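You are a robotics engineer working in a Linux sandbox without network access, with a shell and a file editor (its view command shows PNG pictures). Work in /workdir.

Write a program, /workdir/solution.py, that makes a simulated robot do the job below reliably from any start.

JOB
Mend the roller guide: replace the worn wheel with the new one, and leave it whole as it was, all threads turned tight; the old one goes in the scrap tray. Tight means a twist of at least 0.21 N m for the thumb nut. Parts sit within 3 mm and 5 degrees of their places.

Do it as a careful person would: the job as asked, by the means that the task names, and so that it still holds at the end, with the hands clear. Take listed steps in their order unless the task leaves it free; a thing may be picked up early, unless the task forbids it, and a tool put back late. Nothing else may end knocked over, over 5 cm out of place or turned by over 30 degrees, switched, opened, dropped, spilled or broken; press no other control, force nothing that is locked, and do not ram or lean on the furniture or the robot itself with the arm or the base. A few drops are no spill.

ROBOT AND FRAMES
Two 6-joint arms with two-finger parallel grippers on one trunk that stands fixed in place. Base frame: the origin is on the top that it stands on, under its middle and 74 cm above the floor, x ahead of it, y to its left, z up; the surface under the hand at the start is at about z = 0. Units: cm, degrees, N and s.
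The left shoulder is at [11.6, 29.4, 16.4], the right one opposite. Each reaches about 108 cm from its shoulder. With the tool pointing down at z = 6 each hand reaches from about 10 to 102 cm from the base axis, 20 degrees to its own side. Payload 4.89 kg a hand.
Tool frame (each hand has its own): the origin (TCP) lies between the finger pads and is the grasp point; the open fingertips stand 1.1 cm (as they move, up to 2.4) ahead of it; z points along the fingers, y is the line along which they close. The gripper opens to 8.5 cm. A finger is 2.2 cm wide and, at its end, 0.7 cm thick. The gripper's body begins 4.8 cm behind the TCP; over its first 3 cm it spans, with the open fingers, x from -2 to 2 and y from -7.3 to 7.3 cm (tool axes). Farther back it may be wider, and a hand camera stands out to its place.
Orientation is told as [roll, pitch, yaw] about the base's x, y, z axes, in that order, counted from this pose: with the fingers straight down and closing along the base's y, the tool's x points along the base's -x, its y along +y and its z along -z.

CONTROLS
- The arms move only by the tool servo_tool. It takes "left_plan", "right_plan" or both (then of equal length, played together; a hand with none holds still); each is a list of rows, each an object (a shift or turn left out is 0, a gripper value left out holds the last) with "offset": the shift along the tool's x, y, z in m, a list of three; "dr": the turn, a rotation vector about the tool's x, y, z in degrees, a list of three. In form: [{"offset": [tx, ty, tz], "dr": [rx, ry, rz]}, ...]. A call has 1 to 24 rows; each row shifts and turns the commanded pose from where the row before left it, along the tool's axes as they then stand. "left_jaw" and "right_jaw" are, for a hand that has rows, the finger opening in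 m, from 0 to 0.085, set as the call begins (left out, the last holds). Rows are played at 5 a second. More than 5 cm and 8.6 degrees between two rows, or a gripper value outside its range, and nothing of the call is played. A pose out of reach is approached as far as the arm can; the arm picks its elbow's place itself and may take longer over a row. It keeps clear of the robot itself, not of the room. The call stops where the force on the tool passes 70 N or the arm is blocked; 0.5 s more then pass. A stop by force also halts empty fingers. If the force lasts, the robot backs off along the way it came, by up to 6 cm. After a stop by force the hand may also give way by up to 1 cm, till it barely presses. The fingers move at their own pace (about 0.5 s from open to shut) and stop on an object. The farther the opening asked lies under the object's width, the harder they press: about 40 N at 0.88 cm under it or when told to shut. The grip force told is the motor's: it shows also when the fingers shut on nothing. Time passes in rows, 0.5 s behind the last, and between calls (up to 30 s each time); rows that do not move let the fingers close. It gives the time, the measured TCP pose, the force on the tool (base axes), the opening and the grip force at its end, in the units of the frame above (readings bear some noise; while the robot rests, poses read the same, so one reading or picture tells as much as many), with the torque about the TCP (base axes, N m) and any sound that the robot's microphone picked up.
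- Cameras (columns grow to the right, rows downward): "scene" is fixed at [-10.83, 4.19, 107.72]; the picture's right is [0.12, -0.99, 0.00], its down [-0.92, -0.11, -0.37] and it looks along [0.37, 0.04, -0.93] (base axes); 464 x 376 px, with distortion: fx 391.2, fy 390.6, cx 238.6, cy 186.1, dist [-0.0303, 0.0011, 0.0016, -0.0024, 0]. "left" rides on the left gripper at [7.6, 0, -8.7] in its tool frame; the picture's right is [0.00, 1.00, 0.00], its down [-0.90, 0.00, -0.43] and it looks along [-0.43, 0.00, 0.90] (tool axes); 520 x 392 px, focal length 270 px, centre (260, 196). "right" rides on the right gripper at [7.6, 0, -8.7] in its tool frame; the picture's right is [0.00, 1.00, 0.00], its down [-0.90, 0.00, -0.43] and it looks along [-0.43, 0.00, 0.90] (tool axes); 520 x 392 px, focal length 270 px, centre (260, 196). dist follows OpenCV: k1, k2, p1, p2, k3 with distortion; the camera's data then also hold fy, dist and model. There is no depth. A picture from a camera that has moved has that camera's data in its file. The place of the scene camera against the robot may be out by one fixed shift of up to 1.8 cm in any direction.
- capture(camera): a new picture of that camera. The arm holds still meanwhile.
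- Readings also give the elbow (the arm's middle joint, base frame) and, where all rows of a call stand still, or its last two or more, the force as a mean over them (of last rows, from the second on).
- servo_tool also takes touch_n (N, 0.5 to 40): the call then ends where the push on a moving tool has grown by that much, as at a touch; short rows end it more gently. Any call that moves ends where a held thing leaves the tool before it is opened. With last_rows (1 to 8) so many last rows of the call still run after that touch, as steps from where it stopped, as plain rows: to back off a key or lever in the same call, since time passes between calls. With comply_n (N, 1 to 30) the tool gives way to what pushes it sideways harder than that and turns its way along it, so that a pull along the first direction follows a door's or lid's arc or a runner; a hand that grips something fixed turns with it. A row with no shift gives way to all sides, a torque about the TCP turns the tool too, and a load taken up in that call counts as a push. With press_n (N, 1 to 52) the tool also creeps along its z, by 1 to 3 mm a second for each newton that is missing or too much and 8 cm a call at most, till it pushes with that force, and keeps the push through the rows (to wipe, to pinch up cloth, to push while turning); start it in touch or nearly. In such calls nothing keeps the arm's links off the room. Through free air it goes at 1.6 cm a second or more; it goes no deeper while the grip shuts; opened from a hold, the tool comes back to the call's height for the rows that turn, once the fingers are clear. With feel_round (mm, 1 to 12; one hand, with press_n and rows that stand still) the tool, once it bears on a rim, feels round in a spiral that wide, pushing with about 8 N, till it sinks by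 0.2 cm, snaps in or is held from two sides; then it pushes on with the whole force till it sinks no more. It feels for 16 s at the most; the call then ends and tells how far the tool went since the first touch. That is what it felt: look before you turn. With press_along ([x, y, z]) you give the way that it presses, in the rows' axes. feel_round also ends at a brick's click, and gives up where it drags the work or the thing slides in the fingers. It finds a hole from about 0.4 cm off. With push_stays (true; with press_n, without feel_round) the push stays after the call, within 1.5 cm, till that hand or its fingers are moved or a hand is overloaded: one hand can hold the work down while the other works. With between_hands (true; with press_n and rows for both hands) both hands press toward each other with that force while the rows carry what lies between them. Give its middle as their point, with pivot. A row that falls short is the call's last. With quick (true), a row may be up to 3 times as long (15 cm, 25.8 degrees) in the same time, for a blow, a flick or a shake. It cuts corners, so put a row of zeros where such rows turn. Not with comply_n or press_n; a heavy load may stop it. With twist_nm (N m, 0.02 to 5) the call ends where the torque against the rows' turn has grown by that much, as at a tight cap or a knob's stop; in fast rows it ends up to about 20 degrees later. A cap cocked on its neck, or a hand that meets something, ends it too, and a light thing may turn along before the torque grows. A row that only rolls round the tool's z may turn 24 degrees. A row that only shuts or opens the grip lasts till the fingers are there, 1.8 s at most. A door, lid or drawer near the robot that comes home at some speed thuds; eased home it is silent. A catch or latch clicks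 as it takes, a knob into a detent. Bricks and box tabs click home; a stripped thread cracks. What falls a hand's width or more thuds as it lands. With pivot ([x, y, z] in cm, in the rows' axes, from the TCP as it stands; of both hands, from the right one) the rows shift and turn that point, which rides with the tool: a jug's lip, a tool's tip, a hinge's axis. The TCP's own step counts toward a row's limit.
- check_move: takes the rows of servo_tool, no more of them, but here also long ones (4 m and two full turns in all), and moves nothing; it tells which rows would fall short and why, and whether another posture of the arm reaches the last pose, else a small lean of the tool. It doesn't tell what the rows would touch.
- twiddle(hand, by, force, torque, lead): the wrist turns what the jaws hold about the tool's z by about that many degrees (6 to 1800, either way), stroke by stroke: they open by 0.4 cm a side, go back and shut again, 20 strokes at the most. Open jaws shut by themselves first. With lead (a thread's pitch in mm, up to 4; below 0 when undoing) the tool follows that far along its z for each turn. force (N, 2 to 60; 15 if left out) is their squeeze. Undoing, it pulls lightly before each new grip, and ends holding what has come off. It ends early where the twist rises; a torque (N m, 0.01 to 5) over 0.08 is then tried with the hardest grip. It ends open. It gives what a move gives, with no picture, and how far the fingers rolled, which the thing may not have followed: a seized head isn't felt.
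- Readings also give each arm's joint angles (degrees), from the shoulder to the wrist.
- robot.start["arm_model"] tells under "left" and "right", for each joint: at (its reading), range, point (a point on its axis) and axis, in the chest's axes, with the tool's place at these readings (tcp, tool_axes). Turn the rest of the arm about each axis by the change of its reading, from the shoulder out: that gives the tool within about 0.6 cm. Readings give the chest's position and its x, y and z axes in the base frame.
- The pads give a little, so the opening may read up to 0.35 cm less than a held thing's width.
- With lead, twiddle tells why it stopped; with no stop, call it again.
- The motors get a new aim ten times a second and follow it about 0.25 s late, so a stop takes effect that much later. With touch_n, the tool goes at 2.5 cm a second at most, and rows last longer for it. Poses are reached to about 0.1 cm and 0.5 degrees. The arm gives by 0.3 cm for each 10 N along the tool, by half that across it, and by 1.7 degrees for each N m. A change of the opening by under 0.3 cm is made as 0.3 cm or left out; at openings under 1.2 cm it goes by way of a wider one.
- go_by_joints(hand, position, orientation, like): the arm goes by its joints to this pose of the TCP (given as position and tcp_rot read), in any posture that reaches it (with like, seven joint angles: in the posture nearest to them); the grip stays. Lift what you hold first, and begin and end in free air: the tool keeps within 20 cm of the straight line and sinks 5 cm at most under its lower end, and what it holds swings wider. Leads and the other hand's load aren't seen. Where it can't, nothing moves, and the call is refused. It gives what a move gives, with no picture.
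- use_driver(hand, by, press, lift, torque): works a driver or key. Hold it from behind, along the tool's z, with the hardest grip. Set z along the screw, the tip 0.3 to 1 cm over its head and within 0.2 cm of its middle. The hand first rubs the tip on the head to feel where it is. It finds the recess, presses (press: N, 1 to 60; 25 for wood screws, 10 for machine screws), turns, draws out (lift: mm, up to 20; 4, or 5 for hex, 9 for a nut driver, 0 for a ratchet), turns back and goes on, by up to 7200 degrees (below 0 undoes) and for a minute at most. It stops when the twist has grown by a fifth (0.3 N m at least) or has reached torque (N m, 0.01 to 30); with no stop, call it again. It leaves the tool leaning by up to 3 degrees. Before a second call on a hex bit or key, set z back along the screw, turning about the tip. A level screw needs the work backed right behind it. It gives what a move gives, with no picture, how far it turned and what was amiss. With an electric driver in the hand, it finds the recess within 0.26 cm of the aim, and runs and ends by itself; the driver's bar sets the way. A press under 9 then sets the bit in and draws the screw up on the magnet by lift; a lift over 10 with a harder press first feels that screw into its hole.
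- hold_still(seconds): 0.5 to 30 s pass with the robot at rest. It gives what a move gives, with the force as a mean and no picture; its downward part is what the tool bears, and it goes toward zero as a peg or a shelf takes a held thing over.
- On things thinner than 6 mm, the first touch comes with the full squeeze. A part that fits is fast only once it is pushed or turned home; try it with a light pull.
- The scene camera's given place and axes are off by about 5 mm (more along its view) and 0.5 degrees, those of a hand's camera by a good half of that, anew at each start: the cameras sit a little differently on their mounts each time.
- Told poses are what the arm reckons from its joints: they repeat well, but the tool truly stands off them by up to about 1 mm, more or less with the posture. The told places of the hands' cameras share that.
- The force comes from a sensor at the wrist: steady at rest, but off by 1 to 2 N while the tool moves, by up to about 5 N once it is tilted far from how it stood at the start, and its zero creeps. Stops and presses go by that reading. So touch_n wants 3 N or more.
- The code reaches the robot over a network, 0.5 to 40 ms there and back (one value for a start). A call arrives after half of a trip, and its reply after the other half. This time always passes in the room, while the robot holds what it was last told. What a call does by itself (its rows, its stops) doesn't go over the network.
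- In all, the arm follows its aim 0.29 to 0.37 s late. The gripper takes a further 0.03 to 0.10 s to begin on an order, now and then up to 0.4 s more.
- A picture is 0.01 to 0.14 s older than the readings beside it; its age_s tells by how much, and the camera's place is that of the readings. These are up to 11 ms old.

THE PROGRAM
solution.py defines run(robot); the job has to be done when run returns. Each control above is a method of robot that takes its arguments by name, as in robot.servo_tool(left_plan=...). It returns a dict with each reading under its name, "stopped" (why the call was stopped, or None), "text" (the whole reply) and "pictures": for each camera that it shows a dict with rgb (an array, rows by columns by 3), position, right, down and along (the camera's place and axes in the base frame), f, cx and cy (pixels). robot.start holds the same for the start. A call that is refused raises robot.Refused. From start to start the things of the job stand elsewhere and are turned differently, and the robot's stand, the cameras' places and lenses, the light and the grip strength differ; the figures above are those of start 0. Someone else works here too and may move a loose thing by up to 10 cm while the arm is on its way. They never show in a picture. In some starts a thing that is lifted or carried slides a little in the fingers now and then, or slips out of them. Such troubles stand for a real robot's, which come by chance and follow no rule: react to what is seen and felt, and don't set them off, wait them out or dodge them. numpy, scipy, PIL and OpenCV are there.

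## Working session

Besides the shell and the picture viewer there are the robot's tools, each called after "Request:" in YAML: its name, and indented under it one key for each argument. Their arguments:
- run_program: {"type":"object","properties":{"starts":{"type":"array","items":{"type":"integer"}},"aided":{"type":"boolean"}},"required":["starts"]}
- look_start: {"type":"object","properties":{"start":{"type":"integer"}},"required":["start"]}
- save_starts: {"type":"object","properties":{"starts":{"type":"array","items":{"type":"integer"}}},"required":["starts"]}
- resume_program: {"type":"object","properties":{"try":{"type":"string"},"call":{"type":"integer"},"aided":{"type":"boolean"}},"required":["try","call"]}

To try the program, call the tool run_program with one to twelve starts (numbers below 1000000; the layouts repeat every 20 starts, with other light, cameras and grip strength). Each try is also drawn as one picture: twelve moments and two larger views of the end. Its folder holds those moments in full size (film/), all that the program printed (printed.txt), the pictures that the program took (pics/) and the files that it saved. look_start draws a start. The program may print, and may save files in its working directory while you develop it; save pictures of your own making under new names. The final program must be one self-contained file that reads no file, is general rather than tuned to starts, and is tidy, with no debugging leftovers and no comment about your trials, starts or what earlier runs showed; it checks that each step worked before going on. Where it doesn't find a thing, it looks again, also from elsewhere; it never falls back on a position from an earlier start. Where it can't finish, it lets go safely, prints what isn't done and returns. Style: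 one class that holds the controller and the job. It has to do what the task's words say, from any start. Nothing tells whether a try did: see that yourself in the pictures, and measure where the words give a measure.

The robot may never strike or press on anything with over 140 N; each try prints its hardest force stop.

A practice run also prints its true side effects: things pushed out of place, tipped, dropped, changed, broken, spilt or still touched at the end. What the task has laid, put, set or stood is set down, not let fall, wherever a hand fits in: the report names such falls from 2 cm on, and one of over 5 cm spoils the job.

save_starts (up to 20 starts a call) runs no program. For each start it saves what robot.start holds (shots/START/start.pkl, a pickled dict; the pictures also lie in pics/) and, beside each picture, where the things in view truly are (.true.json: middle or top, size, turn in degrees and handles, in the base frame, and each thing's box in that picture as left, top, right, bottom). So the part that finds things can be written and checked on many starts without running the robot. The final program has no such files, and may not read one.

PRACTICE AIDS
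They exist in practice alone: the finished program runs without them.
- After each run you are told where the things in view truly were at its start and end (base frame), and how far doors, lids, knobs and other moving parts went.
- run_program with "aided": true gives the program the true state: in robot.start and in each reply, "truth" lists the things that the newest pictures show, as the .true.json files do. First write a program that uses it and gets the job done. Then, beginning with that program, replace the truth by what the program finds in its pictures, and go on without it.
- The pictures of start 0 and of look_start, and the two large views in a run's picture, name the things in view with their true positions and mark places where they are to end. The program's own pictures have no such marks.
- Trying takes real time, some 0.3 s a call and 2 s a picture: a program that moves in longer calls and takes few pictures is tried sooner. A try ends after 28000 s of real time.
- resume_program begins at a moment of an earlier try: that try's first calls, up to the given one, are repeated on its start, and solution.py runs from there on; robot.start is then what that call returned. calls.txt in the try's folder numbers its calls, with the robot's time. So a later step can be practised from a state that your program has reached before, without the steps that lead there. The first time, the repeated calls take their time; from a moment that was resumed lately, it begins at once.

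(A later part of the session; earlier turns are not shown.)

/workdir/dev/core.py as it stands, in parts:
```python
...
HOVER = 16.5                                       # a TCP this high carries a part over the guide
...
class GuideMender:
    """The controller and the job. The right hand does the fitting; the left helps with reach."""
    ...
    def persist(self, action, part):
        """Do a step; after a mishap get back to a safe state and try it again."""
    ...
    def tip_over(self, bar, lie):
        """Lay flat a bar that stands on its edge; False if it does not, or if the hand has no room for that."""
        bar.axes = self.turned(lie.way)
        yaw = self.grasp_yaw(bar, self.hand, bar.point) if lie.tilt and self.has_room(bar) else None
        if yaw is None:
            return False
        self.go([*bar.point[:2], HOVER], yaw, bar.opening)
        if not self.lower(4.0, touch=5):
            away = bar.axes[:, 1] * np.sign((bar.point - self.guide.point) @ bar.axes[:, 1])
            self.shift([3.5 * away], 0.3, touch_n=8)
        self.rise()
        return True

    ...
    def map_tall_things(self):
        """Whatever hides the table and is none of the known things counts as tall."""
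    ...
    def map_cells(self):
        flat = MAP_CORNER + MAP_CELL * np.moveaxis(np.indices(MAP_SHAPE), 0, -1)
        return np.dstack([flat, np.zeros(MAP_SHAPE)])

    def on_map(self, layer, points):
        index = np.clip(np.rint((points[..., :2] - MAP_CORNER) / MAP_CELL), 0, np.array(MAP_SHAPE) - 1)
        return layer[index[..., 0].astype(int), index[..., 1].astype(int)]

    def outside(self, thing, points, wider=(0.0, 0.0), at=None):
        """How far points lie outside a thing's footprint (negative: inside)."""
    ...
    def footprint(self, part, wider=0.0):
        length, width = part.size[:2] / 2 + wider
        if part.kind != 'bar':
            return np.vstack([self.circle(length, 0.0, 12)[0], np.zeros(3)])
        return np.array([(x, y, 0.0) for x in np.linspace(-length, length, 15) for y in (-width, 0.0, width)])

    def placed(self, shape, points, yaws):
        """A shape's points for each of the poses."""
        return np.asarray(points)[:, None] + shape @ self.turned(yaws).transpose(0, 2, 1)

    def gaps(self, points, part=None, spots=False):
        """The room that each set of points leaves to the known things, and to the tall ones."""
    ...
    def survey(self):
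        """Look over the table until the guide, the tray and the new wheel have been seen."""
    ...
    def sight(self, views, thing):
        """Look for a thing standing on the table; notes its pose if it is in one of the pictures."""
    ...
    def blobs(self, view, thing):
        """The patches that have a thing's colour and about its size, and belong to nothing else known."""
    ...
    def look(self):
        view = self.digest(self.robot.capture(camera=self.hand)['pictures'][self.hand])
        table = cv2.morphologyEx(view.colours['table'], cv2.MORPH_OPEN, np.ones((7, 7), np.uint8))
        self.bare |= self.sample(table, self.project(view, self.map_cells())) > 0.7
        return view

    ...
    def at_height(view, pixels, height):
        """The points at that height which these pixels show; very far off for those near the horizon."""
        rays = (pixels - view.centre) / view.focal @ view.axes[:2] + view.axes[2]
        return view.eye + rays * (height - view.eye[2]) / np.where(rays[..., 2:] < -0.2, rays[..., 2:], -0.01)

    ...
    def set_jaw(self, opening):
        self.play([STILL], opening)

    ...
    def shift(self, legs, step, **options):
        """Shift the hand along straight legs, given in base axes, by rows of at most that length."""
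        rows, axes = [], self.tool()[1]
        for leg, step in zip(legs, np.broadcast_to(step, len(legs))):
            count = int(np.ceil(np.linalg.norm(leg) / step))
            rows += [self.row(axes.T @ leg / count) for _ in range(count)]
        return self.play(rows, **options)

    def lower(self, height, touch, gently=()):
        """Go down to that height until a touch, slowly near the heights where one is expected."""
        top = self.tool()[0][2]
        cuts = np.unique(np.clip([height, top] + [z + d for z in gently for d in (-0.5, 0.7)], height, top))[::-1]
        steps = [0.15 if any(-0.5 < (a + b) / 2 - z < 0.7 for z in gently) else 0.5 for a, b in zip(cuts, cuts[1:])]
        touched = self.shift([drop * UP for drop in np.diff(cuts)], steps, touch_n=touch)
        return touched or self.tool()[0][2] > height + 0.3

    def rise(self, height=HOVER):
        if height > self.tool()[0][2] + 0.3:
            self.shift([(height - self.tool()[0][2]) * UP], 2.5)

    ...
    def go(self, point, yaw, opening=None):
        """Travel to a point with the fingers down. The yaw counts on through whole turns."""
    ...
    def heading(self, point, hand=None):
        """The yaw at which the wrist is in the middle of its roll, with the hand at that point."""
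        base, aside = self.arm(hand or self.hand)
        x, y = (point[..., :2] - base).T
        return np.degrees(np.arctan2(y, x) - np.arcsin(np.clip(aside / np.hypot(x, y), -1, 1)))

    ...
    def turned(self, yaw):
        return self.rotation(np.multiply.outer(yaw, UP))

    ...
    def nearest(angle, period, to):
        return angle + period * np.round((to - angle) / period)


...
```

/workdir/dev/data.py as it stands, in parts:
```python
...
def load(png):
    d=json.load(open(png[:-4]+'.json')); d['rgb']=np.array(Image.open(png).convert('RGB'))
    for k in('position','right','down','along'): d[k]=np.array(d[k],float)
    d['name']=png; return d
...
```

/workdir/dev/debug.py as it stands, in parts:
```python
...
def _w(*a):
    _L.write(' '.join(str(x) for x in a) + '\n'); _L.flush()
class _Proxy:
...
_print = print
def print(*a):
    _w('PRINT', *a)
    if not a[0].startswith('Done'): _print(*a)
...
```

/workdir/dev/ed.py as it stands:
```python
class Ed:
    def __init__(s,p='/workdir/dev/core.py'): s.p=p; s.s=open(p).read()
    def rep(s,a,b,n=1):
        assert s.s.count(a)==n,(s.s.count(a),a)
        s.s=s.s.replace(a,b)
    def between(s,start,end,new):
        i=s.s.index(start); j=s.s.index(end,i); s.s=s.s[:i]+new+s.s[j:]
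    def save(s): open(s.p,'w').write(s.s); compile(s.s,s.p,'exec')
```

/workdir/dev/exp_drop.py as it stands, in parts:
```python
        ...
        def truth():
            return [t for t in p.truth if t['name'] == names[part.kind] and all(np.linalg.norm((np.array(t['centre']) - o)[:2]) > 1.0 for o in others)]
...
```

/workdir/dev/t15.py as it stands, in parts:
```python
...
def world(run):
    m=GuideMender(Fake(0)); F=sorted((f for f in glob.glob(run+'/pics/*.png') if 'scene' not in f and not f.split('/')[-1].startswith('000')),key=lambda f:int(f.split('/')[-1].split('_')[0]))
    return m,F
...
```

```bash
cd /workdir; cp dev/core.py solution.py; cat dev/debug.py | head -90; for s in 192 152 165; do echo == $s; grep -nE "DROP|tip_over|drag_clear|set_upright|With the|Done" runs/029_start$s/log.txt | cut -c1-130 | head -50; done
```

```text
# ---- development wrapper
import traceback as _tb, pickle as _pk
_T = []
_L = open('log.txt', 'w')
np.set_printoptions(precision=2, suppress=True, linewidth=200)
def _w(*a):
    _L.write(' '.join(str(x) for x in a) + '\n'); _L.flush()
class _Proxy:
    def __init__(s, r):
        s._r = r; s.start = r.start; s.Refused = r.Refused; s.n = 0; s.m = None
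    def __getattr__(s, name):
        f = getattr(s._r, name)
        def g(**k):
            s.n += 1
            try:
                st = f(**k)
            except s.Refused as e:
                _w('  #', s.n, name, 'REFUSED', e); raise
            h = s.m.hand
            if name == 'check_move':
                _w('  #', s.n, 'check', st['text'][:200].replace('\n', ' | ')); return st
            if name == 'capture':
                _w('  #', s.n, 'capture')
                for t in st.get('truth', []):
                    hd = s.m.held
                    if hd and 'centre' in t and np.linalg.norm(np.array(t['centre']) - s.m.tool()[0]) < 4.0:
                        p, R = s.m.tool()
                        _w('     TRUE held', t['name'], R.T @ (np.array(t['centre']) - p), 'tilt', t.get('tilt'), 'yaw', t['yaw'])
                _T.append((s.n, s.m.tool(), s.m.held and s.m.held.name, st.get('truth'), dict(s.m.mount), st['pictures'][h]['position']))
                _pk.dump(_T, open('truth.pkl', 'wb'))
                s.truth = st.get('truth', [])
                return st
            o = {a: b for a, b in k.items() if not a.endswith('_plan')}
            n = len(k.get(h + '_plan', []))
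            known = ('time_s', 'left', 'right', 'chest')
            extra = [l[:160] for l in st['text'].split('\n') if l and not l.startswith(known) and 'as much as was asked' not in l]
            _w('  #', s.n, st['time_s'], h[0], n, o or '', st[h + '_position'], st[h + '_tcp_rot'], 'F', st.get(h + '_mean force') or st[h + '_contact_force'],
               'T', st[h + '_wrist_torque'], 'w', st[h + '_gripper_width'], st[h + '_gripper_force'], 'STOP' if st['stopped'] else '', extra or '')
            return st
        return g
def _nm(a):
    return getattr(a, 'name', None) or ('view' if isinstance(a, SimpleNamespace) else a)
def _wrap(name, res):
    f = getattr(GuideMender, name)
    def g(self, *a, **k):
        if not res: _w(name, *[_nm(x) for x in a], k or '')
        r = f(self, *a, **k)
        if res: _w('   >', name, *res(self, a, r))
        return r
    setattr(GuideMender, name, g)
for _n in 'set_aside scrap fit final_check back_off withdraw pick_up slide_off close_in park put_in_tray set_down present slide_on unscrew screw_on start_thread tighten locate_guide calibrate set_upright drag_clear'.split():
    _wrap(_n, None)
_wrap('sight', lambda m, a, r: (a[1].name, r, a[1].point, None if a[1].axes is None else round(m.yaw_of(a[1].axes), 2)))
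_wrap('match', lambda m, a, r: (a[1].name, r.point, Rotation.from_matrix(r.axes).as_euler('xyz', degrees=True), round(r.score, 2)) + ((r.mount,) if len(a[0]) > 1 else ()))
_wrap('see_in_hand', lambda m, a, r: (None if r is None else (r[0], Rotation.from_matrix(r[1] @ DOWN).as_rotvec(degrees=True)), 'grasp', m.held.grasp[0]))
_wrap('choose_spot', lambda m, a, r: (a[0].name, a[0].spot))
_NAMES = {'nut': 'thumb nut', 'bar': 'tie bar', 'wheel': 'wheel', 'worn wheel': 'worn wheel', 'spacer': 'black spacer'}
def _near(m, part, p):
    T = [t for t in getattr(m.robot, 'truth', []) if t['name'] == _NAMES[part.kind] and np.linalg.norm((np.array(t['centre']) - p)[:2]) < 4]
    return [(t['centre'], t['tilt'], t['yaw']) for t in T]
_wrap('examine', lambda m, a, r: (a[0].name, a[1], r and (r.middle, r.tilt, r.way, len(r.views)), 'TRUE', _near(m, a[0], a[1])))
_wrap('resting_pose', lambda m, a, r: (r,))
_E = []
_ex = GuideMender.examine
def _examine(self, part, point):
    n = len(_T); r = _ex(self, part, point)
    _E.append((part.kind, point, [t[5] for t in _T[n:]], self.hand, dict(self.mount), _near(self, part, point),
               [t for t in self.things if t is not part]))
    _pk.dump(_E, open('exam.pkl', 'wb'))
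    return r
GuideMender.examine = _examine
_wrap('has_room', lambda m, a, r: (r,))
_wrap('tread_shades', lambda m, a, r: (r.ravel(),))
for _n in 'sits_right holds_fast grasp_yaw twist ease'.split():
    _wrap(_n, lambda m, a, r: (r,))
_print = print
def print(*a):
    _w('PRINT', *a)
    if not a[0].startswith('Done'): _print(*a)
def run(robot):
    p = _Proxy(robot); p.m = m = GuideMender(p)
    try:
        m.run()
    except Exception:
        _w(_tb.format_exc()); _print(_tb.format_exc()[-700:])
== 192
132:DROP thumb nut 1 [ 27.01 -15.74  17.47]
135:PRINT With the thumb nut 1: it slipped out of the fingers.
181:set_upright thumb nut 1 view 
234:PRINT Done: take off the thumb nut 1.
310:PRINT Done: take off the thumb nut 2.
340:DROP tie bar [31.74 -7.84 23.02]
343:PRINT With the tie bar: it slipped out of the fingers.
385:drag_clear tie bar view 
427:PRINT Done: take off the tie bar.
464:PRINT Done: take off the upper wheel.
491:DROP spacer [19.44  3.03 17.5 ]
494:PRINT With the spacer: it slipped out of the fingers.
551:PRINT Done: take off the spacer.
599:PRINT Done: put the worn wheel in the tray.
663:PRINT Done: fit the new wheel.
683:PRINT With the spacer: it is no longer where it was.
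735:set_upright spacer view 
736:drag_clear spacer view 
785:set_upright spacer view 
786:drag_clear spacer view 
979:PRINT With the spacer: the fingers did not get it.
1190:PRINT With the spacer: the fingers did not get it.
1401:PRINT With the spacer: the fingers did not get it.
1615:PRINT With the spacer: the fingers did not get it.
1811:PRINT With the spacer: the fingers did not get it.
2023:PRINT With the spacer: the fingers did not get it.
== 152
135:DROP thumb nut 1 [ 22.54 -13.34  17.51]
138:PRINT With the thumb nut 1: it slipped out of the fingers.
176:set_upright thumb nut 1 view 
234:set_upright thumb nut 1 view 
280:set_upright thumb nut 1 view 
337:PRINT Done: take off the thumb nut 1.
417:PRINT Done: take off the thumb nut 2.
450:PRINT Done: take off the tie bar.
483:PRINT Done: take off the upper wheel.
510:DROP spacer [17.88  4.96 18.91]
513:PRINT With the spacer: it slipped out of the fingers.
552:set_upright spacer view 
596:set_upright spacer view 
656:PRINT Done: take off the spacer.
705:PRINT Done: put the worn wheel in the tray.
748:DROP new wheel [29.79  6.74 17.09]
751:PRINT With the new wheel: it slipped out of the fingers.
850:PRINT Done: fit the new wheel.
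913:PRINT Done: fit the spacer.
945:DROP upper wheel [17.97 -3.98 17.46]
948:PRINT With the upper wheel: it slipped out of the fingers.
994:set_upright upper wheel view 
1098:PRINT Done: fit the upper wheel.
1159:PRINT Done: fit the tie bar.
1263:PRINT Done: fit the thumb nut 2.
1298:DROP thumb nut 1 [ 34.21 -31.87   8.36]
1301:PRINT With the thumb nut 1: it slipped out of the fingers.
1338:set_upright thumb nut 1 view 
1345:PRINT With the thumb nut 1: the fingers did not get it.
1382:set_upright thumb nut 1 view 
1390:PRINT With the thumb nut 1: the fingers did not get it.
1426:set_upright thumb nut 1 view 
1433:PRINT With the thumb nut 1: the fingers did not get it.
1470:set_upright thumb nut 1 view 
1471:drag_clear thumb nut 1 view 
1502:set_upright thumb nut 1 view 
1509:PRINT With the thumb nut 1: the fingers did not get it.
1546:set_upright thumb nut 1 view 
1553:PRINT With the thumb nut 1: the fingers did not get it.
1590:set_upright thumb nut 1 view 
1597:PRINT With the thumb nut 1: the fingers did not get it.
== 165
140:PRINT Done: take off the thumb nut 1.
223:PRINT Done: take off the thumb nut 2.
256:PRINT Done: take off the tie bar.
290:PRINT Done: take off the upper wheel.
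320:DROP spacer [21.49 10.06 17.47]
323:PRINT With the spacer: it slipped out of the fingers.
569:PRINT Done: take off the spacer.
619:PRINT Done: put the worn wheel in the tray.
677:PRINT Done: fit the new wheel.
710:DROP spacer [22.59 -4.95 17.48]
713:PRINT With the spacer: it slipped out of the fingers.
923:PRINT With the spacer: the fingers did not get it.
958:set_upright spacer view 
959:drag_clear spacer view 
1089:set_upright spacer view 
1090:drag_clear spacer view 
1267:PRINT With the spacer: the fingers did not get it.
1536:PRINT With the spacer: the fingers did not get it.
1721:PRINT With the spacer: the fingers did not get it.
1755:set_upright spacer view 
1756:drag_clear spacer view 
1906:set_upright spacer view 
1907:drag_clear spacer view 
2123:PRINT With the spacer: the fingers did not get it.
2329:PRINT With the spacer: the fingers did not get it.
```

```bash
cd /workdir; sed -n '491,553p;664,800p' runs/029_start192/log.txt | grep -vE "capture|check|match|  # [0-9]+ [0-9.]+ r [0-9]+  \[" | cut -c1-230; echo; sed -n '1301,1346p' runs/029_start152/log.txt | grep -vE "capture|check|match" | cut -c1-230 | tail -12
```

```text
DROP spacer [19.44  3.03 17.5 ]
  # 325 512.3 r 1 {'right_jaw': np.float64(0.03)} [18.71, 3.96, 17.47] [0.1, -0.1, 60.2] F [0.2, -0.6, 0.5] T [0.07, 0.02, -0.01] w 2.96 0.0  
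  # 326 513.3 r 1 {'right_jaw': np.float64(0.015000000000000003)} [18.71, 3.96, 17.47] [0.0, -0.1, 59.7] F [0.26, -0.69, 0.48] T [0.12, 0.05, 0.0] w 1.48 0.0  
PRINT With the spacer: it slipped out of the fingers.
back_off 
  # 327 514.4 r 1 {'right_jaw': 0.0248} [18.71, 3.96, 17.47] [0.0, -0.1, 59.7] F [0.32, -0.73, 0.54] T [0.09, 0.01, -0.01] w 2.48 0.0  
set_aside spacer 
locate_guide 
   > sight roller guide True [21.49 -0.03  0.  ] 89.95
  # 332 520.9 r 14 {'right_jaw': 0.085} [20.02, -1.87, 29.55] [-0.3, 0.1, 103.3] F [0.1, -0.6, -0.2] T [0.07, 0.0, -0.02] w 8.48 0.1  
   > resting_pose (0, 0, np.float64(0.13621248563365804))
   > examine spacer [18.83  4.23  0.  ] (array([18.89,  3.65,  2.68]), 0, 0, 4) TRUE [([18.8, 3.8, 2.4], 0, -115.0)]
   > sight spacer True [21.39 21.35  0.  ] 89.97
   > has_room True
PRINT Done: take off the spacer.
scrap worn wheel 
locate_guide 
fit spacer 
locate_guide 
   > sight roller guide True [21.44 -0.05  0.  ] 89.87
pick_up spacer right 
   > grasp_yaw -75.03418855315982
  # 416 658.7 r 24 {'right_jaw': 0.04} [21.77, 15.44, 15.95] [-0.3, 0.3, -5.5] F [-0.4, -0.4, 0.2] T [0.04, -0.06, 0.0] w 4.04 0.1  
  # 417 661.2 r 9 {'right_jaw': 0.04} [21.25, 21.42, 10.83] [-0.1, -0.1, -74.8] F [-0.7, -0.2, 1.1] T [0.02, -0.11, -0.01] w 4.04 0.1  
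   > sight spacer False [21.39 21.35  0.  ] 89.97
PRINT With the spacer: it is no longer where it was.
back_off 
  # 421 664.0 r 1 {'right_jaw': 0.0504} [21.43, 21.29, 9.91] [-0.1, 0.0, -75.3] F [-0.66, -0.25, 0.47] T [0.02, -0.08, -0.02] w 5.04 0.1  
fit spacer 
locate_guide 
   > sight roller guide True [21.49 -0.05  0.  ] 89.99
  # 427 672.4 r 15 {'right_jaw': 0.085} [23.37, 15.71, 29.4] [0.1, 0.0, 109.8] F [-0.6, -0.7, 0.2] T [0.1, -0.1, -0.01] w 8.52 0.0  
   > resting_pose (0, 0, np.float64(0.11777272060202142))
   > examine spacer [18.27  3.21  0.  ] (array([18.83,  3.73,  2.6 ]), 0, 0, 4) TRUE [([18.8, 3.8, 2.4], 0, -115.0)]
   > sight spacer False [18.83  3.73  0.  ] 89.97
set_upright spacer view 
drag_clear spacer view 
  # 446 692.8 r 10 {'right_jaw': 0.015} [18.82, 3.7, 16.57] [-0.3, -0.2, 0.1] F [-0.3, 0.2, 0.4] T [-0.05, -0.03, -0.01] w 1.52 0.2  
  # 448 697.6 r 24 {'touch_n': 5} [18.85, 3.65, 9.15] [-0.3, -0.1, 0.1] F [-1.4, -0.6, -0.7] T [0.0, -0.12, 0.0] w 1.52 0.0 STOP 
  # 449 698.8 r 3 {'press_n': 4} [18.83, 3.68, 8.69] [-0.2, -0.2, 0.1] F [-1.09, -0.46, 0.26] T [0.02, -0.05, 0.0] w 1.52 0.1  
  # 450 702.8 r 17 {'press_n': 4} [14.08, 5.05, 6.53] [-0.3, -0.2, 0.1] F [0.0, -0.2, 0.9] T [0.02, 0.0, 0.0] w 1.52 0.0  
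  # 453 707.7 r 14 {'right_jaw': 0.085} [15.98, -0.63, 29.53] [0.3, -0.2, 108.9] F [-0.4, 0.2, -0.4] T [-0.05, -0.06, -0.01] w 8.52 0.0  
   > resting_pose (0, 0, np.float64(0.141563832318125))
   > examine spacer [18.96  4.26  0.  ] (array([18.93,  3.68,  2.8 ]), 0, 0, 4) TRUE [([18.8, 3.8, 2.4], 0, -115.0)]
   > sight spacer False [18.93  3.68  0.  ] 89.97
set_upright spacer view 
drag_clear spacer view 
  # 473 728.4 r 10 {'right_jaw': 0.015} [18.91, 3.72, 16.49] [0.1, -0.4, -0.2] F [-0.9, 0.1, 0.0] T [-0.02, -0.13, -0.01] w 1.48 0.1  
  # 475 733.2 r 24 {'touch_n': 5} [18.85, 3.64, 9.22] [0.0, -0.4, -0.3] F [-3.1, -2.0, -0.3] T [-0.02, -0.08, 0.03] w 1.44 0.0 STOP 
  # 476 734.4 r 3 {'press_n': 4} [18.9, 3.64, 8.94] [0.1, -0.4, -0.2] F [-4.29, -2.53, 1.65] T [0.01, -0.1, 0.05] w 1.44 0.0  
  # 477 738.4 r 17 {'press_n': 4} [13.99, 3.67, 6.81] [0.0, -0.4, -0.3] F [0.2, -0.3, 0.6] T [0.03, 0.01, -0.02] w 1.48 0.0  
  # 480 743.3 r 14 {'right_jaw': 0.085} [15.87, -1.94, 29.58] [0.3, -0.2, 108.3] F [-1.2, 0.3, 0.0] T [-0.06, -0.17, -0.01] w 8.52 0.0  

  # 864 1325.8 r 12  [37.57, -30.76, 17.45] [-0.3, -0.1, -147.4] F [-0.9, 0.3, -0.2] T [-0.06, -0.11, 0.0] w 8.51 0.0  
  # 865 1326.8 r 1  [37.56, -30.76, 17.45] [-0.3, -0.1, -147.3] F [-0.86, 0.19, -0.15] T [-0.03, -0.11, 0.0] w 8.51 0.0  
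   > resting_pose (90, 30, np.float64(0.058972851734084834))
   > examine thumb nut 1 [ 32.58 -34.02   0.  ] (array([ 32.45, -34.08,   2.55]), 90, 210, 4) TRUE [([32.9, -33.8, 1.9], 90, -60.0)]
set_upright thumb nut 1 view 
  # 868 1330.1 r 12 {'right_jaw': 0.046} [32.49, -34.08, 16.47] [0.0, -0.3, -59.9] F [-0.2, 0.1, -0.2] T [-0.03, -0.03, -0.02] w 4.64 0.1  
  # 869 1331.0 r 1  [32.49, -34.07, 16.46] [0.0, -0.3, -59.9] F [-0.27, 0.16, 0.0] T [-0.02, -0.02, -0.02] w 4.64 0.1  
  # 870 1336.4 r 24 {'touch_n': 6} [32.56, -34.08, 5.65] [0.1, -0.3, -59.9] F [-0.9, -0.4, 1.0] T [0.03, -0.07, 0.0] w 4.64 0.1 STOP 
  # 871 1337.3 r 1  [32.55, -34.1, 5.83] [0.0, -0.3, -59.9] F [-0.7, 0.0, -0.5] T [-0.02, -0.1, 0.0] w 4.64 0.1  
  # 872 1338.4 r 1 {'right_jaw': np.float64(0.017)} [32.55, -34.1, 5.82] [0.0, -0.3, -59.9] F [-0.59, 0.24, -0.36] T [-0.05, -0.07, -0.01] w 1.71 0.1  
PRINT With the thumb nut 1: the fingers did not get it.
back_off 
```

View /workdir/runs/029_start192/film.png

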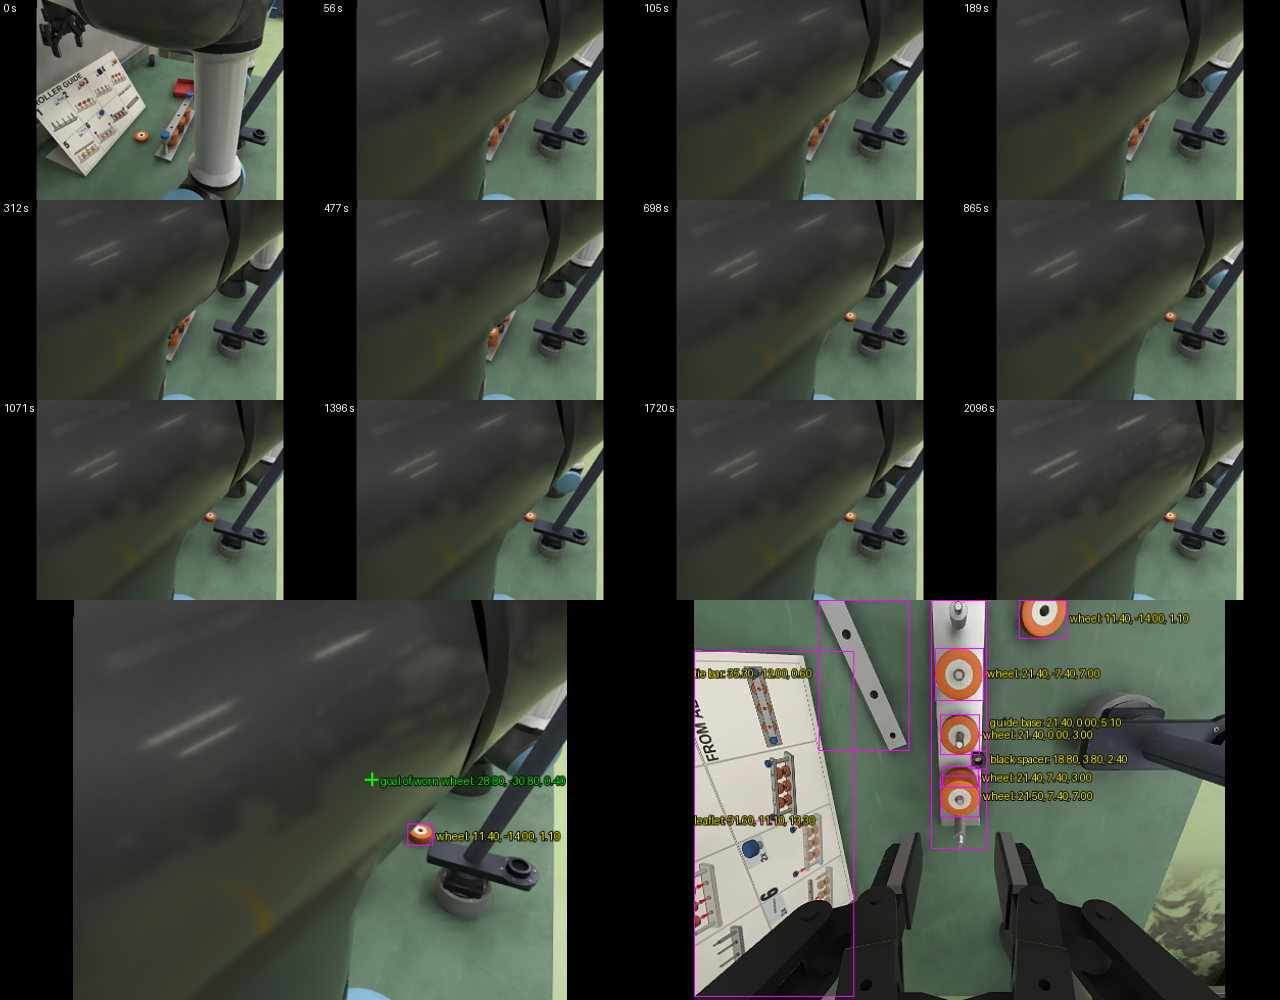

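```bash
cd /workdir; cat dev/exp_rec.py; for r in 028_start192 027_start152 026_start165; do echo == $r; grep -nE -A4 "DROP tie" runs/$r/log.txt | cut -c1-150; grep -E "Done" runs/$r/log.txt | tail -1; python - <<EOF
import pickle,numpy as np
np.set_printoptions(precision=3,suppress=True)
T=pickle.load(open('runs/$r/truth.pkl','rb')); print(T[-1][4]); print([(t['name'],t['centre'],t['yaw']) for t in T[-1][3] if t['name'] in('tie bar','guide base')])
EOF
done
```

```text
def run(robot):
    import zlib
    rng = np.random.default_rng(zlib.crc32(robot.start['text'].encode()))
    p = _Proxy(robot); p.m = m = GuideMender(p)
    def drop(part):
        side = rng.choice([-1, 1]) if m.tall is None else -1
        side = 1 if m.guide.axes[0, 1] < 0 else -1
        if rng.random() < 0.35 and m.on_map(m.tall, m.on_guide(part.seat[0], 0, -10 * side)) > 5: side = -side
        aside = side * (rng.uniform(2.0, 4.5) if part.kind in ('bar', 'wheel', 'worn wheel') else rng.uniform(1.2, 3.5))
        q = m.on_guide(part.seat[0] + rng.uniform(-1, 1), m.entry(part) + part.hold + 1.0 + (part.kind != 'nut') * 1.5, aside)
        yaw = m.nearest(m.yaw_of(m.guide.axes) + (0 if part.kind == 'bar' else rng.uniform(-80, 80)), 180, m.heading(q))
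        m.go([*q[:2], HOVER + 1], yaw); m.settle(q, m.turned(yaw) @ DOWN)
        m.held = None; m.set_jaw(part.opening); m.rise()
        part.point, part.lost, part.mounted = m.tool()[0] * [1, 1, 0], True, False
        _w('DROP', part.name, round(aside, 1))
    def once(part):
        m.fetch(part, 'right'); drop(part)
    try:
        worn, above = m.prepare()
        for part in m.nuts + [m.bar] + above + [worn]:
            try:
                for i in range(2):
                    m.persist(once, part)
                    m.persist(m.recover, part)
                    _w('RECOVERED', part.name, 'mounted' if part.mounted else (part.point, _near(m, part, part.point)), m.state['time_s'])
                    if part.mounted: break
                m.persist(m.set_aside, part)
            except RuntimeError as e:
                _w('FAILED', part.name, e); m.back_off()
                if part.mounted: m.things.remove(part)
    except Exception:
        _w(_tb.format_exc()); _print(_tb.format_exc()[-400:])
== 028_start192
286:DROP tie bar [31.82 -8.03 10.32]
287-  # 191 327.5 r 1 {'right_jaw': np.float64(0.036)} [34.0, -10.4, 8.56] [0.0, 0.0, 90.0] F [0.0, 0.6, 0.5] T [-0.1, 0.0, -0.01] w 3.56 0.1  
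288-  # 192 328.5 r 1 {'right_jaw': np.float64(0.020999999999999998)} [34.0, -10.4, 8.55] [0.0, 0.0, 90.0] F [-0.15, 0.57, 0.42] T [-0.12, -0.01, 0.0]
289-PRINT With the tie bar: it slipped out of the fingers.
290-back_off 
PRINT Done: take off the thumb nut 2.
{'left': array([0., 0., 0., 0., 0., 0.]), 'right': array([ 0.136, -0.087, -0.111,  0.058, -0.184,  0.358])}
[('tie bar', [31.2, -7.7, 1.4], -88.0), ('guide base', [21.5, 0.0, 5.1], -90.0)]
== 027_start152
254:DROP tie bar [21.4  -0.14 16.56]
255-  # 177 331.8 r 1 {'right_jaw': np.float64(0.036)} [24.89, -1.88, 16.0] [0.4, 0.3, 94.3] F [-0.3, 0.4, -0.7] T [-0.07, -0.02, 0.02] w 3.57 0.0  ['
256-  # 178 332.9 r 1 {'right_jaw': np.float64(0.020999999999999998)} [24.89, -1.88, 16.0] [0.4, 0.3, 94.3] F [-0.66, -0.07, -0.55] T [-0.02, -0.08, 0
257-PRINT With the tie bar: it slipped out of the fingers.
258-back_off 
--
412:DROP tie bar [23.64 -3.7  16.02]
413-  # 283 479.3 r 1 {'right_jaw': np.float64(0.036)} [21.48, -0.05, 16.53] [0.3, -0.1, 89.7] F [0.7, -0.2, -0.7] T [0.02, 0.09, 0.01] w 3.57 0.1  
414-  # 284 480.4 r 1 {'right_jaw': np.float64(0.020999999999999998)} [21.48, -0.05, 16.53] [0.3, -0.1, 89.7] F [0.49, -0.34, -0.52] T [0.03, 0.04, 0.
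415-PRINT With the tie bar: it slipped out of the fingers.
416-back_off 
{'left': array([0., 0., 0., 0., 0., 0.]), 'right': array([-0.233,  0.227,  0.249, -0.244, -0.245,  0.201])}
[('tie bar', [38.3, -14.7, 1.4], -83.0), ('guide base', [21.4, 0.0, 5.1], -90.0)]
== 026_start165
252:DROP tie bar [23.3   8.25 23.06]
253-  # 179 328.4 r 1 {'right_jaw': np.float64(0.036)} [24.93, 6.26, 26.5] [0.3, -0.2, 92.9] F [-0.1, 0.5, -0.1] T [-0.07, -0.01, 0.0] w 3.56 0.1  
254-  # 180 329.5 r 1 {'right_jaw': np.float64(0.020999999999999998)} [24.93, 6.26, 26.5] [0.3, -0.2, 92.9] F [-0.24, 0.63, -0.14] T [-0.16, -0.05, 0.
255-PRINT With the tie bar: it slipped out of the fingers.
256-back_off 
--
428:DROP tie bar [ 28.6  -20.56  14.82]
429-  # 298 489.8 r 1 {'right_jaw': np.float64(0.036)} [28.58, -20.57, 18.35] [-0.3, 0.3, 91.5] F [0.2, 0.0, -0.3] T [0.0, 0.03, -0.01] w 3.56 0.1  ['
430-  # 299 490.9 r 1 {'right_jaw': np.float64(0.020999999999999998)} [28.58, -20.57, 18.35] [-0.3, 0.3, 91.5] F [0.15, 0.05, -0.16] T [-0.02, 0.0, -0
431-PRINT With the tie bar: it slipped out of the fingers.
432-back_off 
--
562:DROP tie bar [28.18  1.82 32.51]
563-  # 375 602.5 r 1 {'right_jaw': np.float64(0.036)} [30.18, -1.94, 32.5] [0.2, 0.3, 99.0] F [0.2, 0.5, -0.1] T [-0.07, 0.05, -0.02] w 3.56 0.1  ['h
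564-  # 376 603.6 r 1 {'right_jaw': np.float64(0.020999999999999998)} [30.18, -1.94, 32.5] [0.2, 0.3, 99.0] F [0.21, 0.64, -0.06] T [-0.1, 0.05, -0.02
565-PRINT With the tie bar: it slipped out of the fingers.
566-back_off 
{'left': array([0., 0., 0., 0., 0., 0.]), 'right': array([ 0.175,  0.01 , -0.249, -0.143, -0.09 , -0.147])}
[('tie bar', [26.1, -23.1, 1.4], -91.0), ('guide base', [21.4, 8.9, 5.1], -91.0)]
```

```bash
cd /workdir; sed -i "s/calibrate set_upright drag_clear'/calibrate set_upright tip_over drag_clear'/" dev/debug.py
cat > dev/exp_edge.py <<'EOF'

def run(robot):
    p = _Proxy(robot); p.m = m = GuideMender(p)
    try:
        pos = np.array(robot.start['right_position'])
        known = {(34.0, -10.4): ([0.136, -0.087, -0.111, 0.058, -0.184, 0.358], (21.5, 0.0)),
                 (21.5, -0.05): ([-0.233, 0.227, 0.249, -0.244, -0.245, 0.201], (21.4, 0.0)),
                 (30.2, -1.9): ([0.175, 0.01, -0.249, -0.143, -0.09, -0.147], (21.4, 8.9))}
        mount, g = known[min(known, key=lambda k: np.linalg.norm(pos[:2] - k))]
        m.mount['right'] = np.array(mount)
        if 'arm_model' not in p.start:
            import pickle
            p.start = {**pickle.load(open('/workdir/shots/0/start.pkl', 'rb')), **robot.start}
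        m.guide.point, m.guide.axes = np.array([*g, 0.0]), m.turned(90.0)
        m.set_jaw(5.0); m.rise(30.0)
        m.survey()
        for n in m.nuts: m.things.remove(n)
        m.map_tall_things()
        m.bar.mounted, m.bar.lost, m.bar.point, m.bar.axes = False, True, pos * [1, 1, 0], m.turned(90.0)
        m.persist(m.recover, m.bar)
        _print('bar', m.bar.point, m.bar.mounted)
        m.persist(m.fit, m.bar)
        _print('fitted')
    except Exception:
        _w(_tb.format_exc()); _print(_tb.format_exc()[-600:])
EOF
cat dev/core.py dev/debug.py dev/exp_edge.py > solution.py; ls shots | head -3
```

```text
0
1
10
```

Request:
resume_program:
  try: "028_start192"
  call: 192
  aided: true

```text
start 192: the program ran to its end; ended at 869 s after 390 calls; force stops 0; side effects: none; picture: runs/030_start192/film.png
truly, at the start (base frame, cm): wheel middle [21.5, 7.4, 3.0], turned -90.0 degrees; wheel middle [21.5, 7.4, 7.0], turned -90.0 degrees; wheel middle [33.5, 9.1, 1.1], turned -22.0 degrees; wheel middle [21.5, 0.0, 7.0], turned -90.0 degrees; wheel middle [21.5, -7.4, 3.0], turned -90.0 degrees; wheel middle [21.5, -7.4, 7.0], turned -90.0 degrees; tie bar middle [21.5, 0.0, 8.8], turned -90.0 degrees; thumb nut middle [21.5, 13.2, 10.6], turned -90.0 degrees; thumb nut middle [21.5, -13.2, 10.6], turned -90.0 degrees; worn wheel middle [21.5, 0.0, 3.0], turned -90.0 degrees; scrap top [28.8, -30.8, 0.4], turned -78.0 degrees; leaflet middle [51.6, 11.1, 13.3], turned -91.0 degrees; scrap tray middle [28.8, -30.8, 1.8], turned -78.0 degrees; tape measure middle [59.0, -52.0, 3.3], turned -70.0 degrees
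truly, at the end (base frame, cm): wheel middle [21.5, 7.4, 3.0], turned -90.0 degrees; wheel middle [21.5, 7.4, 7.0], turned -90.0 degrees; wheel middle [33.6, 9.7, 1.1], turned -25.0 degrees; wheel middle [21.5, 0.0, 7.0], turned -90.0 degrees; wheel middle [21.4, -7.4, 3.0], turned -90.0 degrees; wheel middle [21.4, -7.4, 7.0], turned -90.0 degrees; tie bar middle [31.2, -7.7, 1.4], turned -88.0 degrees; thumb nut middle [34.4, -13.0, 1.2], turned -14.0 degrees; worn wheel middle [21.5, 0.0, 3.0], turned -90.0 degrees; guide base middle [21.5, 0.0, 5.1], turned -90.0 degrees; leaflet middle [51.6, 11.1, 13.3], turned -91.0 degrees
bar [ 34.01 -10.4    0.  ] True
With the tie bar: the fingers did not get it.
With the tie bar: the fingers did not get it.
With the tie bar: the fingers did not get it.
With the tie bar: the fingers did not get it.
With the tie bar: the fingers did not get it.
With the tie bar: the fingers did not get it.
With the tie bar: the fingers did not get it.
Traceback (most recent call last):
  File "solution.py", line 1425, in run
    m.persist(m.fit, m.bar)
    ~~~~~~~~~^^^^^^^^^^^^^^
  File "solution.py", line 116, in persist
    raise RuntimeError(f'too many mishaps with the {part.name}')
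RuntimeError: too many mishaps with the tie bar
```

```bash
cd /workdir; grep -vE "check|match|  # [0-9]+ [0-9.]+ r " runs/030_start192/log.txt | cut -c1-200 | head -50; ls runs/030_start192/pics | head -30
```

```text
  # 5 capture
  # 8 capture
  # 12 capture
   > sight roller guide True [21.43 -0.08  0.  ] 89.91
   > sight scrap tray True [ 28.94 -31.02   0.  ] 101.72
   > sight new wheel True [33.67  9.64  0.  ] 90.0
locate_guide 
  # 15 capture
   > sight roller guide True [21.53 -0.05  0.  ] 89.93
  # 20 capture
  # 25 capture
  # 30 capture
  # 34 capture
  # 37 capture
  # 40 capture
  # 44 capture
  # 47 capture
  # 50 capture
  # 53 capture
fit tie bar 
locate_guide 
  # 56 capture
   > sight roller guide True [21.52 -0.02  0.  ] 89.99
locate_guide 
  # 60 capture
   > sight roller guide True [21.5  -0.01  0.  ] 90.0
slide_off tie bar 
close_in tie bar [21.5  -0.01  8.2 ] 89.99795060489188 3.0 
PRINT With the tie bar: the fingers did not get it.
back_off 
fit tie bar 
locate_guide 
  # 74 capture
   > sight roller guide True [21.5  -0.02  0.  ] 89.94
  # 78 capture
  # 82 capture
  # 86 capture
  # 90 capture
  # 93 capture
  # 96 capture
  # 100 capture
  # 103 capture
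  # 106 capture
  # 109 capture
locate_guide 
  # 112 capture
   > sight roller guide True [21.52 -0.04  0.  ] 89.92
locate_guide 
  # 115 capture
   > sight roller guide True [21.51 -0.01  0.  ] 89.96
233_right.json
233_right.png
236_right.json
236_right.png
241_right.json
241_right.png
244_right.json
244_right.png
249_right.json
249_right.png
254_right.json
254_right.png
260_right.json
260_right.png
264_right.json
264_right.png
267_right.json
267_right.png
270_right.json
270_right.png
275_right.json
275_right.png
278_right.json
278_right.png
281_right.json
281_right.png
284_right.json
284_right.png
288_right.json
288_right.png
```

```bash
cd /workdir/dev; cat > t19.py <<'EOF'
from t15 import *
run='/workdir/runs/030_start192'
m,F=world(run); m.mount['right']=np.array([0.136, -0.087, -0.111, 0.058, -0.184, 0.358])
m.guide.point,m.guide.axes=np.array([21.5,0,0.]),m.turned(90.)
wanted=[m.guide,m.tray,m.new]
V=[see(m,load(f)) for f in F[:8]]
print([m.sight(V[:3],t) for t in wanted])
for n in m.nuts: m.things.remove(n)
m.bare[:]=False
for f in F[:3]: see(m,load(f))
m.map_tall_things(); m.bar.mounted=False; m.bar.lost=True; ims=[]
for v in V:
    im=v.rgb.astype(np.uint8).copy()
    t=m.on_map(m.tall,m.at_height(v,np.indices((520,392)).T,0.72))<=1
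    im[t]=im[t]*[1,.6,.6]
    for b in m.blobs(v,m.bar): cv2.polylines(im,[np.int32(b.outline)],True,(255,255,0),1); print(b.point,b.size,b.yaw)
    ims.append(cv2.resize(im,None,fx=.75,fy=.75,interpolation=cv2.INTER_AREA))
Image.fromarray(np.vstack([np.hstack(ims[:4]),np.hstack(ims[4:])])).save('m.png')
EOF
python t19.py
```

```text
[True, True, True]
```

View /workdir/dev/m.png

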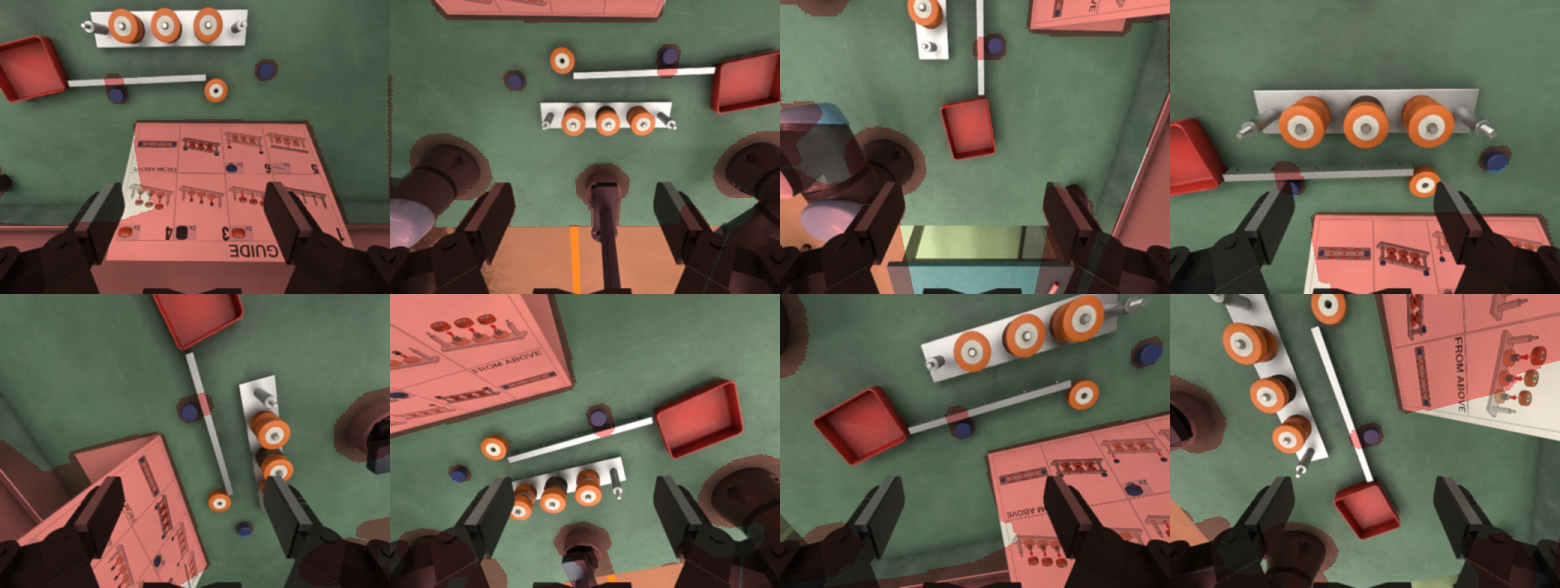

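```bash
cd /workdir/dev; python - <<'EOF'
from ed import *
e=Ed()
e.rep("""        self.go([*bar.point[:2], HOVER], yaw, bar.opening)
        if not self.lower(4.0, touch=5):
            away = bar.axes[:, 1] * np.sign((bar.point - self.guide.point) @ bar.axes[:, 1])
            self.shift([3.5 * away], 0.3, touch_n=8)
""","""        sides = np.outer([-1.0, 1.0], bar.axes[:, 1])
        rooms = np.minimum(*self.gaps(self.placed(self.footprint(bar), bar.point + 2.0 * sides, [yaw, yaw]), bar))
        self.go([*bar.point[:2], HOVER], yaw, bar.opening)
        if not self.lower(4.0, touch=5):
            self.shift([3.5 * sides[rooms.argmax()]], 0.3, touch_n=8)
""")
e.save()
s=open('exp_edge.py').read()
s=s.replace("""        for n in m.nuts: m.things.remove(n)
        m.map_tall_things()
""","""        c = m.map_cells(); m.bare |= (c[..., 0] > 12) & (c[..., 0] < 40) & (np.abs(c[..., 1]) < 35) & (m.outside(m.guide, c) > 0) & (m.outside(m.tray, c) > 0) & (g[1] < 5 or c[..., 0] < 33)
        m.map_tall_things()
        m.go([33, 5, 40], m.nearest(180, 360, m.heading(np.array([33., 5, 40])))); v = m.look()
        for n in m.nuts: n.mounted, n.lost = False, True
        for n, b in zip(m.nuts, m.blobs(v, m.nuts[0])): n.point, n.axes, n.lost = b.point, m.turned(0.0), False
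        _w('NUTS', [n.point for n in m.nuts])
""")
open('exp_edge.py','w').write(s)
EOF
cd ..; cat dev/core.py dev/debug.py dev/exp_edge.py > solution.py
```

```text
(no output)
```

Request:
resume_program:
  try: "028_start192"
  call: 192
  aided: true

```text
start 192: the program ran to its end; ended at 500 s after 126 calls; force stops 0; side effects: none; picture: runs/031_start192/film.png
truly, at the start (base frame, cm): wheel middle [21.5, 7.4, 3.0], turned -90.0 degrees; wheel middle [21.5, 7.4, 7.0], turned -90.0 degrees; wheel middle [33.5, 9.1, 1.1], turned -22.0 degrees; wheel middle [21.5, 0.0, 7.0], turned -90.0 degrees; wheel middle [21.5, -7.4, 3.0], turned -90.0 degrees; wheel middle [21.5, -7.4, 7.0], turned -90.0 degrees; tie bar middle [21.5, 0.0, 8.8], turned -90.0 degrees; thumb nut middle [21.5, 13.2, 10.6], turned -90.0 degrees; thumb nut middle [21.5, -13.2, 10.6], turned -90.0 degrees; worn wheel middle [21.5, 0.0, 3.0], turned -90.0 degrees; scrap top [28.8, -30.8, 0.4], turned -78.0 degrees; leaflet middle [51.6, 11.1, 13.3], turned -91.0 degrees; scrap tray middle [28.8, -30.8, 1.8], turned -78.0 degrees; tape measure middle [59.0, -52.0, 3.3], turned -70.0 degrees
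truly, at the end (base frame, cm): wheel middle [21.5, 7.4, 3.0], turned -90.0 degrees; wheel middle [21.5, 7.4, 7.0], turned -90.0 degrees; wheel middle [33.8, 9.9, 1.1], turned -22.0 degrees; wheel middle [21.5, 0.0, 7.0], turned -90.0 degrees; wheel middle [21.4, -7.4, 3.0], turned -90.0 degrees; wheel middle [21.4, -7.4, 7.0], turned -90.0 degrees; tie bar middle [21.5, -0.1, 8.8], turned -90.0 degrees; thumb nut middle [29.5, 20.4, 1.2], turned -75.0 degrees; thumb nut middle [36.4, -12.9, 1.2], turned -10.0 degrees; worn wheel middle [21.5, 0.0, 3.0], turned -90.0 degrees; scrap top [28.9, -31.2, 0.4], turned -79.0 degrees; guide base middle [21.5, 0.0, 5.1], turned -90.0 degrees; leaflet middle [51.6, 11.1, 13.3], turned -91.0 degrees; scrap tray middle [28.9, -31.2, 1.8], turned -79.0 degrees
bar [32.34 -7.76  0.  ] False
fitted
```

Request:
resume_program:
  try: "026_start165"
  call: 376
  aided: true

```text
start 165: the program ran to its end; ended at 978 s after 233 calls; force stops 0; side effects: none; picture: runs/032_start165/film.png
truly, at the start (base frame, cm): wheel middle [21.5, 17.4, 3.0], turned -90.0 degrees; wheel middle [21.5, 17.4, 7.0], turned -90.0 degrees; wheel middle [10.7, 20.5, 1.1], turned -76.0 degrees; wheel middle [21.5, 10.0, 7.0], turned -90.0 degrees; wheel middle [21.5, 2.6, 3.0], turned -90.0 degrees; wheel middle [21.5, 2.6, 7.0], turned -90.0 degrees; tie bar middle [21.5, 10.0, 8.8], turned -90.0 degrees; thumb nut middle [21.5, 23.2, 10.6], turned -90.0 degrees; thumb nut middle [21.5, -3.2, 10.6], turned -90.0 degrees; worn wheel middle [21.5, 10.0, 3.0], turned -90.0 degrees; scrap top [10.6, -12.1, 0.4], turned -90.0 degrees; leaflet middle [43.6, 1.3, 13.3], turned -97.0 degrees; guide base middle [21.5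, 10.0, 5.1], turned -90.0 degrees
truly, at the end (base frame, cm): wheel middle [21.4, 17.4, 3.0], turned -90.0 degrees; wheel middle [21.4, 17.4, 7.0], turned -90.0 degrees; wheel middle [10.7, 20.5, 1.1], turned -76.0 degrees; wheel middle [21.4, 10.0, 7.0], turned -90.0 degrees; wheel middle [21.4, 2.6, 3.0], turned -90.0 degrees; wheel middle [21.4, 2.6, 7.0], turned -90.0 degrees; tie bar middle [21.5, 10.0, 8.8], turned -90.0 degrees; thumb nut middle [32.6, 31.0, 1.2], turned -173.0 degrees; thumb nut middle [41.4, -28.8, 1.2], turned -65.0 degrees; worn wheel middle [21.4, 10.0, 3.0], turned -90.0 degrees; scrap top [10.6, -12.1, 0.4], turned -90.0 degrees; guide base middle [21.4, 10.0, 5.1], turned -90.0 degrees; leaflet middle [44.9, 1.4, 13.3], turned -94.0 degrees; scrap tray middle [10.6, -12.1, 1.8], turned -90.0 degrees
bar [ 27.16 -26.19   0.  ] False
fitted
```

Request:
resume_program:
  try: "027_start152"
  call: 284
  aided: true

```text
start 152: the program ran to its end; ended at 672 s after 131 calls; force stops 0; side effects: none; picture: runs/033_start152/film.png
truly, at the start (base frame, cm): wheel middle [21.5, 7.4, 3.0], turned -90.0 degrees; wheel middle [21.5, 7.4, 7.0], turned -90.0 degrees; wheel middle [33.5, 9.2, 1.1], turned -22.0 degrees; wheel middle [21.5, 0.0, 7.0], turned -90.0 degrees; wheel middle [21.5, -7.4, 3.0], turned -90.0 degrees; wheel middle [21.5, -7.4, 7.0], turned -90.0 degrees; tie bar middle [21.5, 0.0, 8.8], turned -90.0 degrees; thumb nut middle [21.5, 13.2, 10.6], turned -90.0 degrees; thumb nut middle [21.5, -13.2, 10.6], turned -90.0 degrees; worn wheel middle [21.5, 0.0, 3.0], turned -90.0 degrees; scrap top [28.8, -30.8, 0.4], turned -78.0 degrees; leaflet middle [51.6, 11.1, 13.3], turned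 -91.0 degrees; tape measure middle [59.0, -52.0, 3.3], turned -70.0 degrees; scrap tray middle [28.8, -30.8, 1.8], turned -78.0 degrees
truly, at the end (base frame, cm): wheel middle [21.4, 7.4, 3.0], turned -90.0 degrees; wheel middle [21.4, 7.4, 7.0], turned -90.0 degrees; wheel middle [36.2, 9.2, 1.1], turned -7.0 degrees; wheel middle [21.4, 0.0, 7.0], turned -90.0 degrees; wheel middle [21.5, -7.4, 3.0], turned -90.0 degrees; wheel middle [21.5, -7.4, 7.0], turned -90.0 degrees; tie bar middle [21.4, -0.1, 8.8], turned -90.0 degrees; thumb nut middle [29.6, 20.4, 1.2], turned -75.0 degrees; worn wheel middle [21.5, 0.0, 3.0], turned -90.0 degrees; scrap top [30.7, -41.1, 0.4], turned -72.0 degrees; guide base middle [21.4, 0.0, 5.1], turned -90.0 degrees; leaflet middle [51.6, 11.1, 13.3], turned -91.0 degrees
bar [35.64 -9.9   0.  ] False
fitted
```

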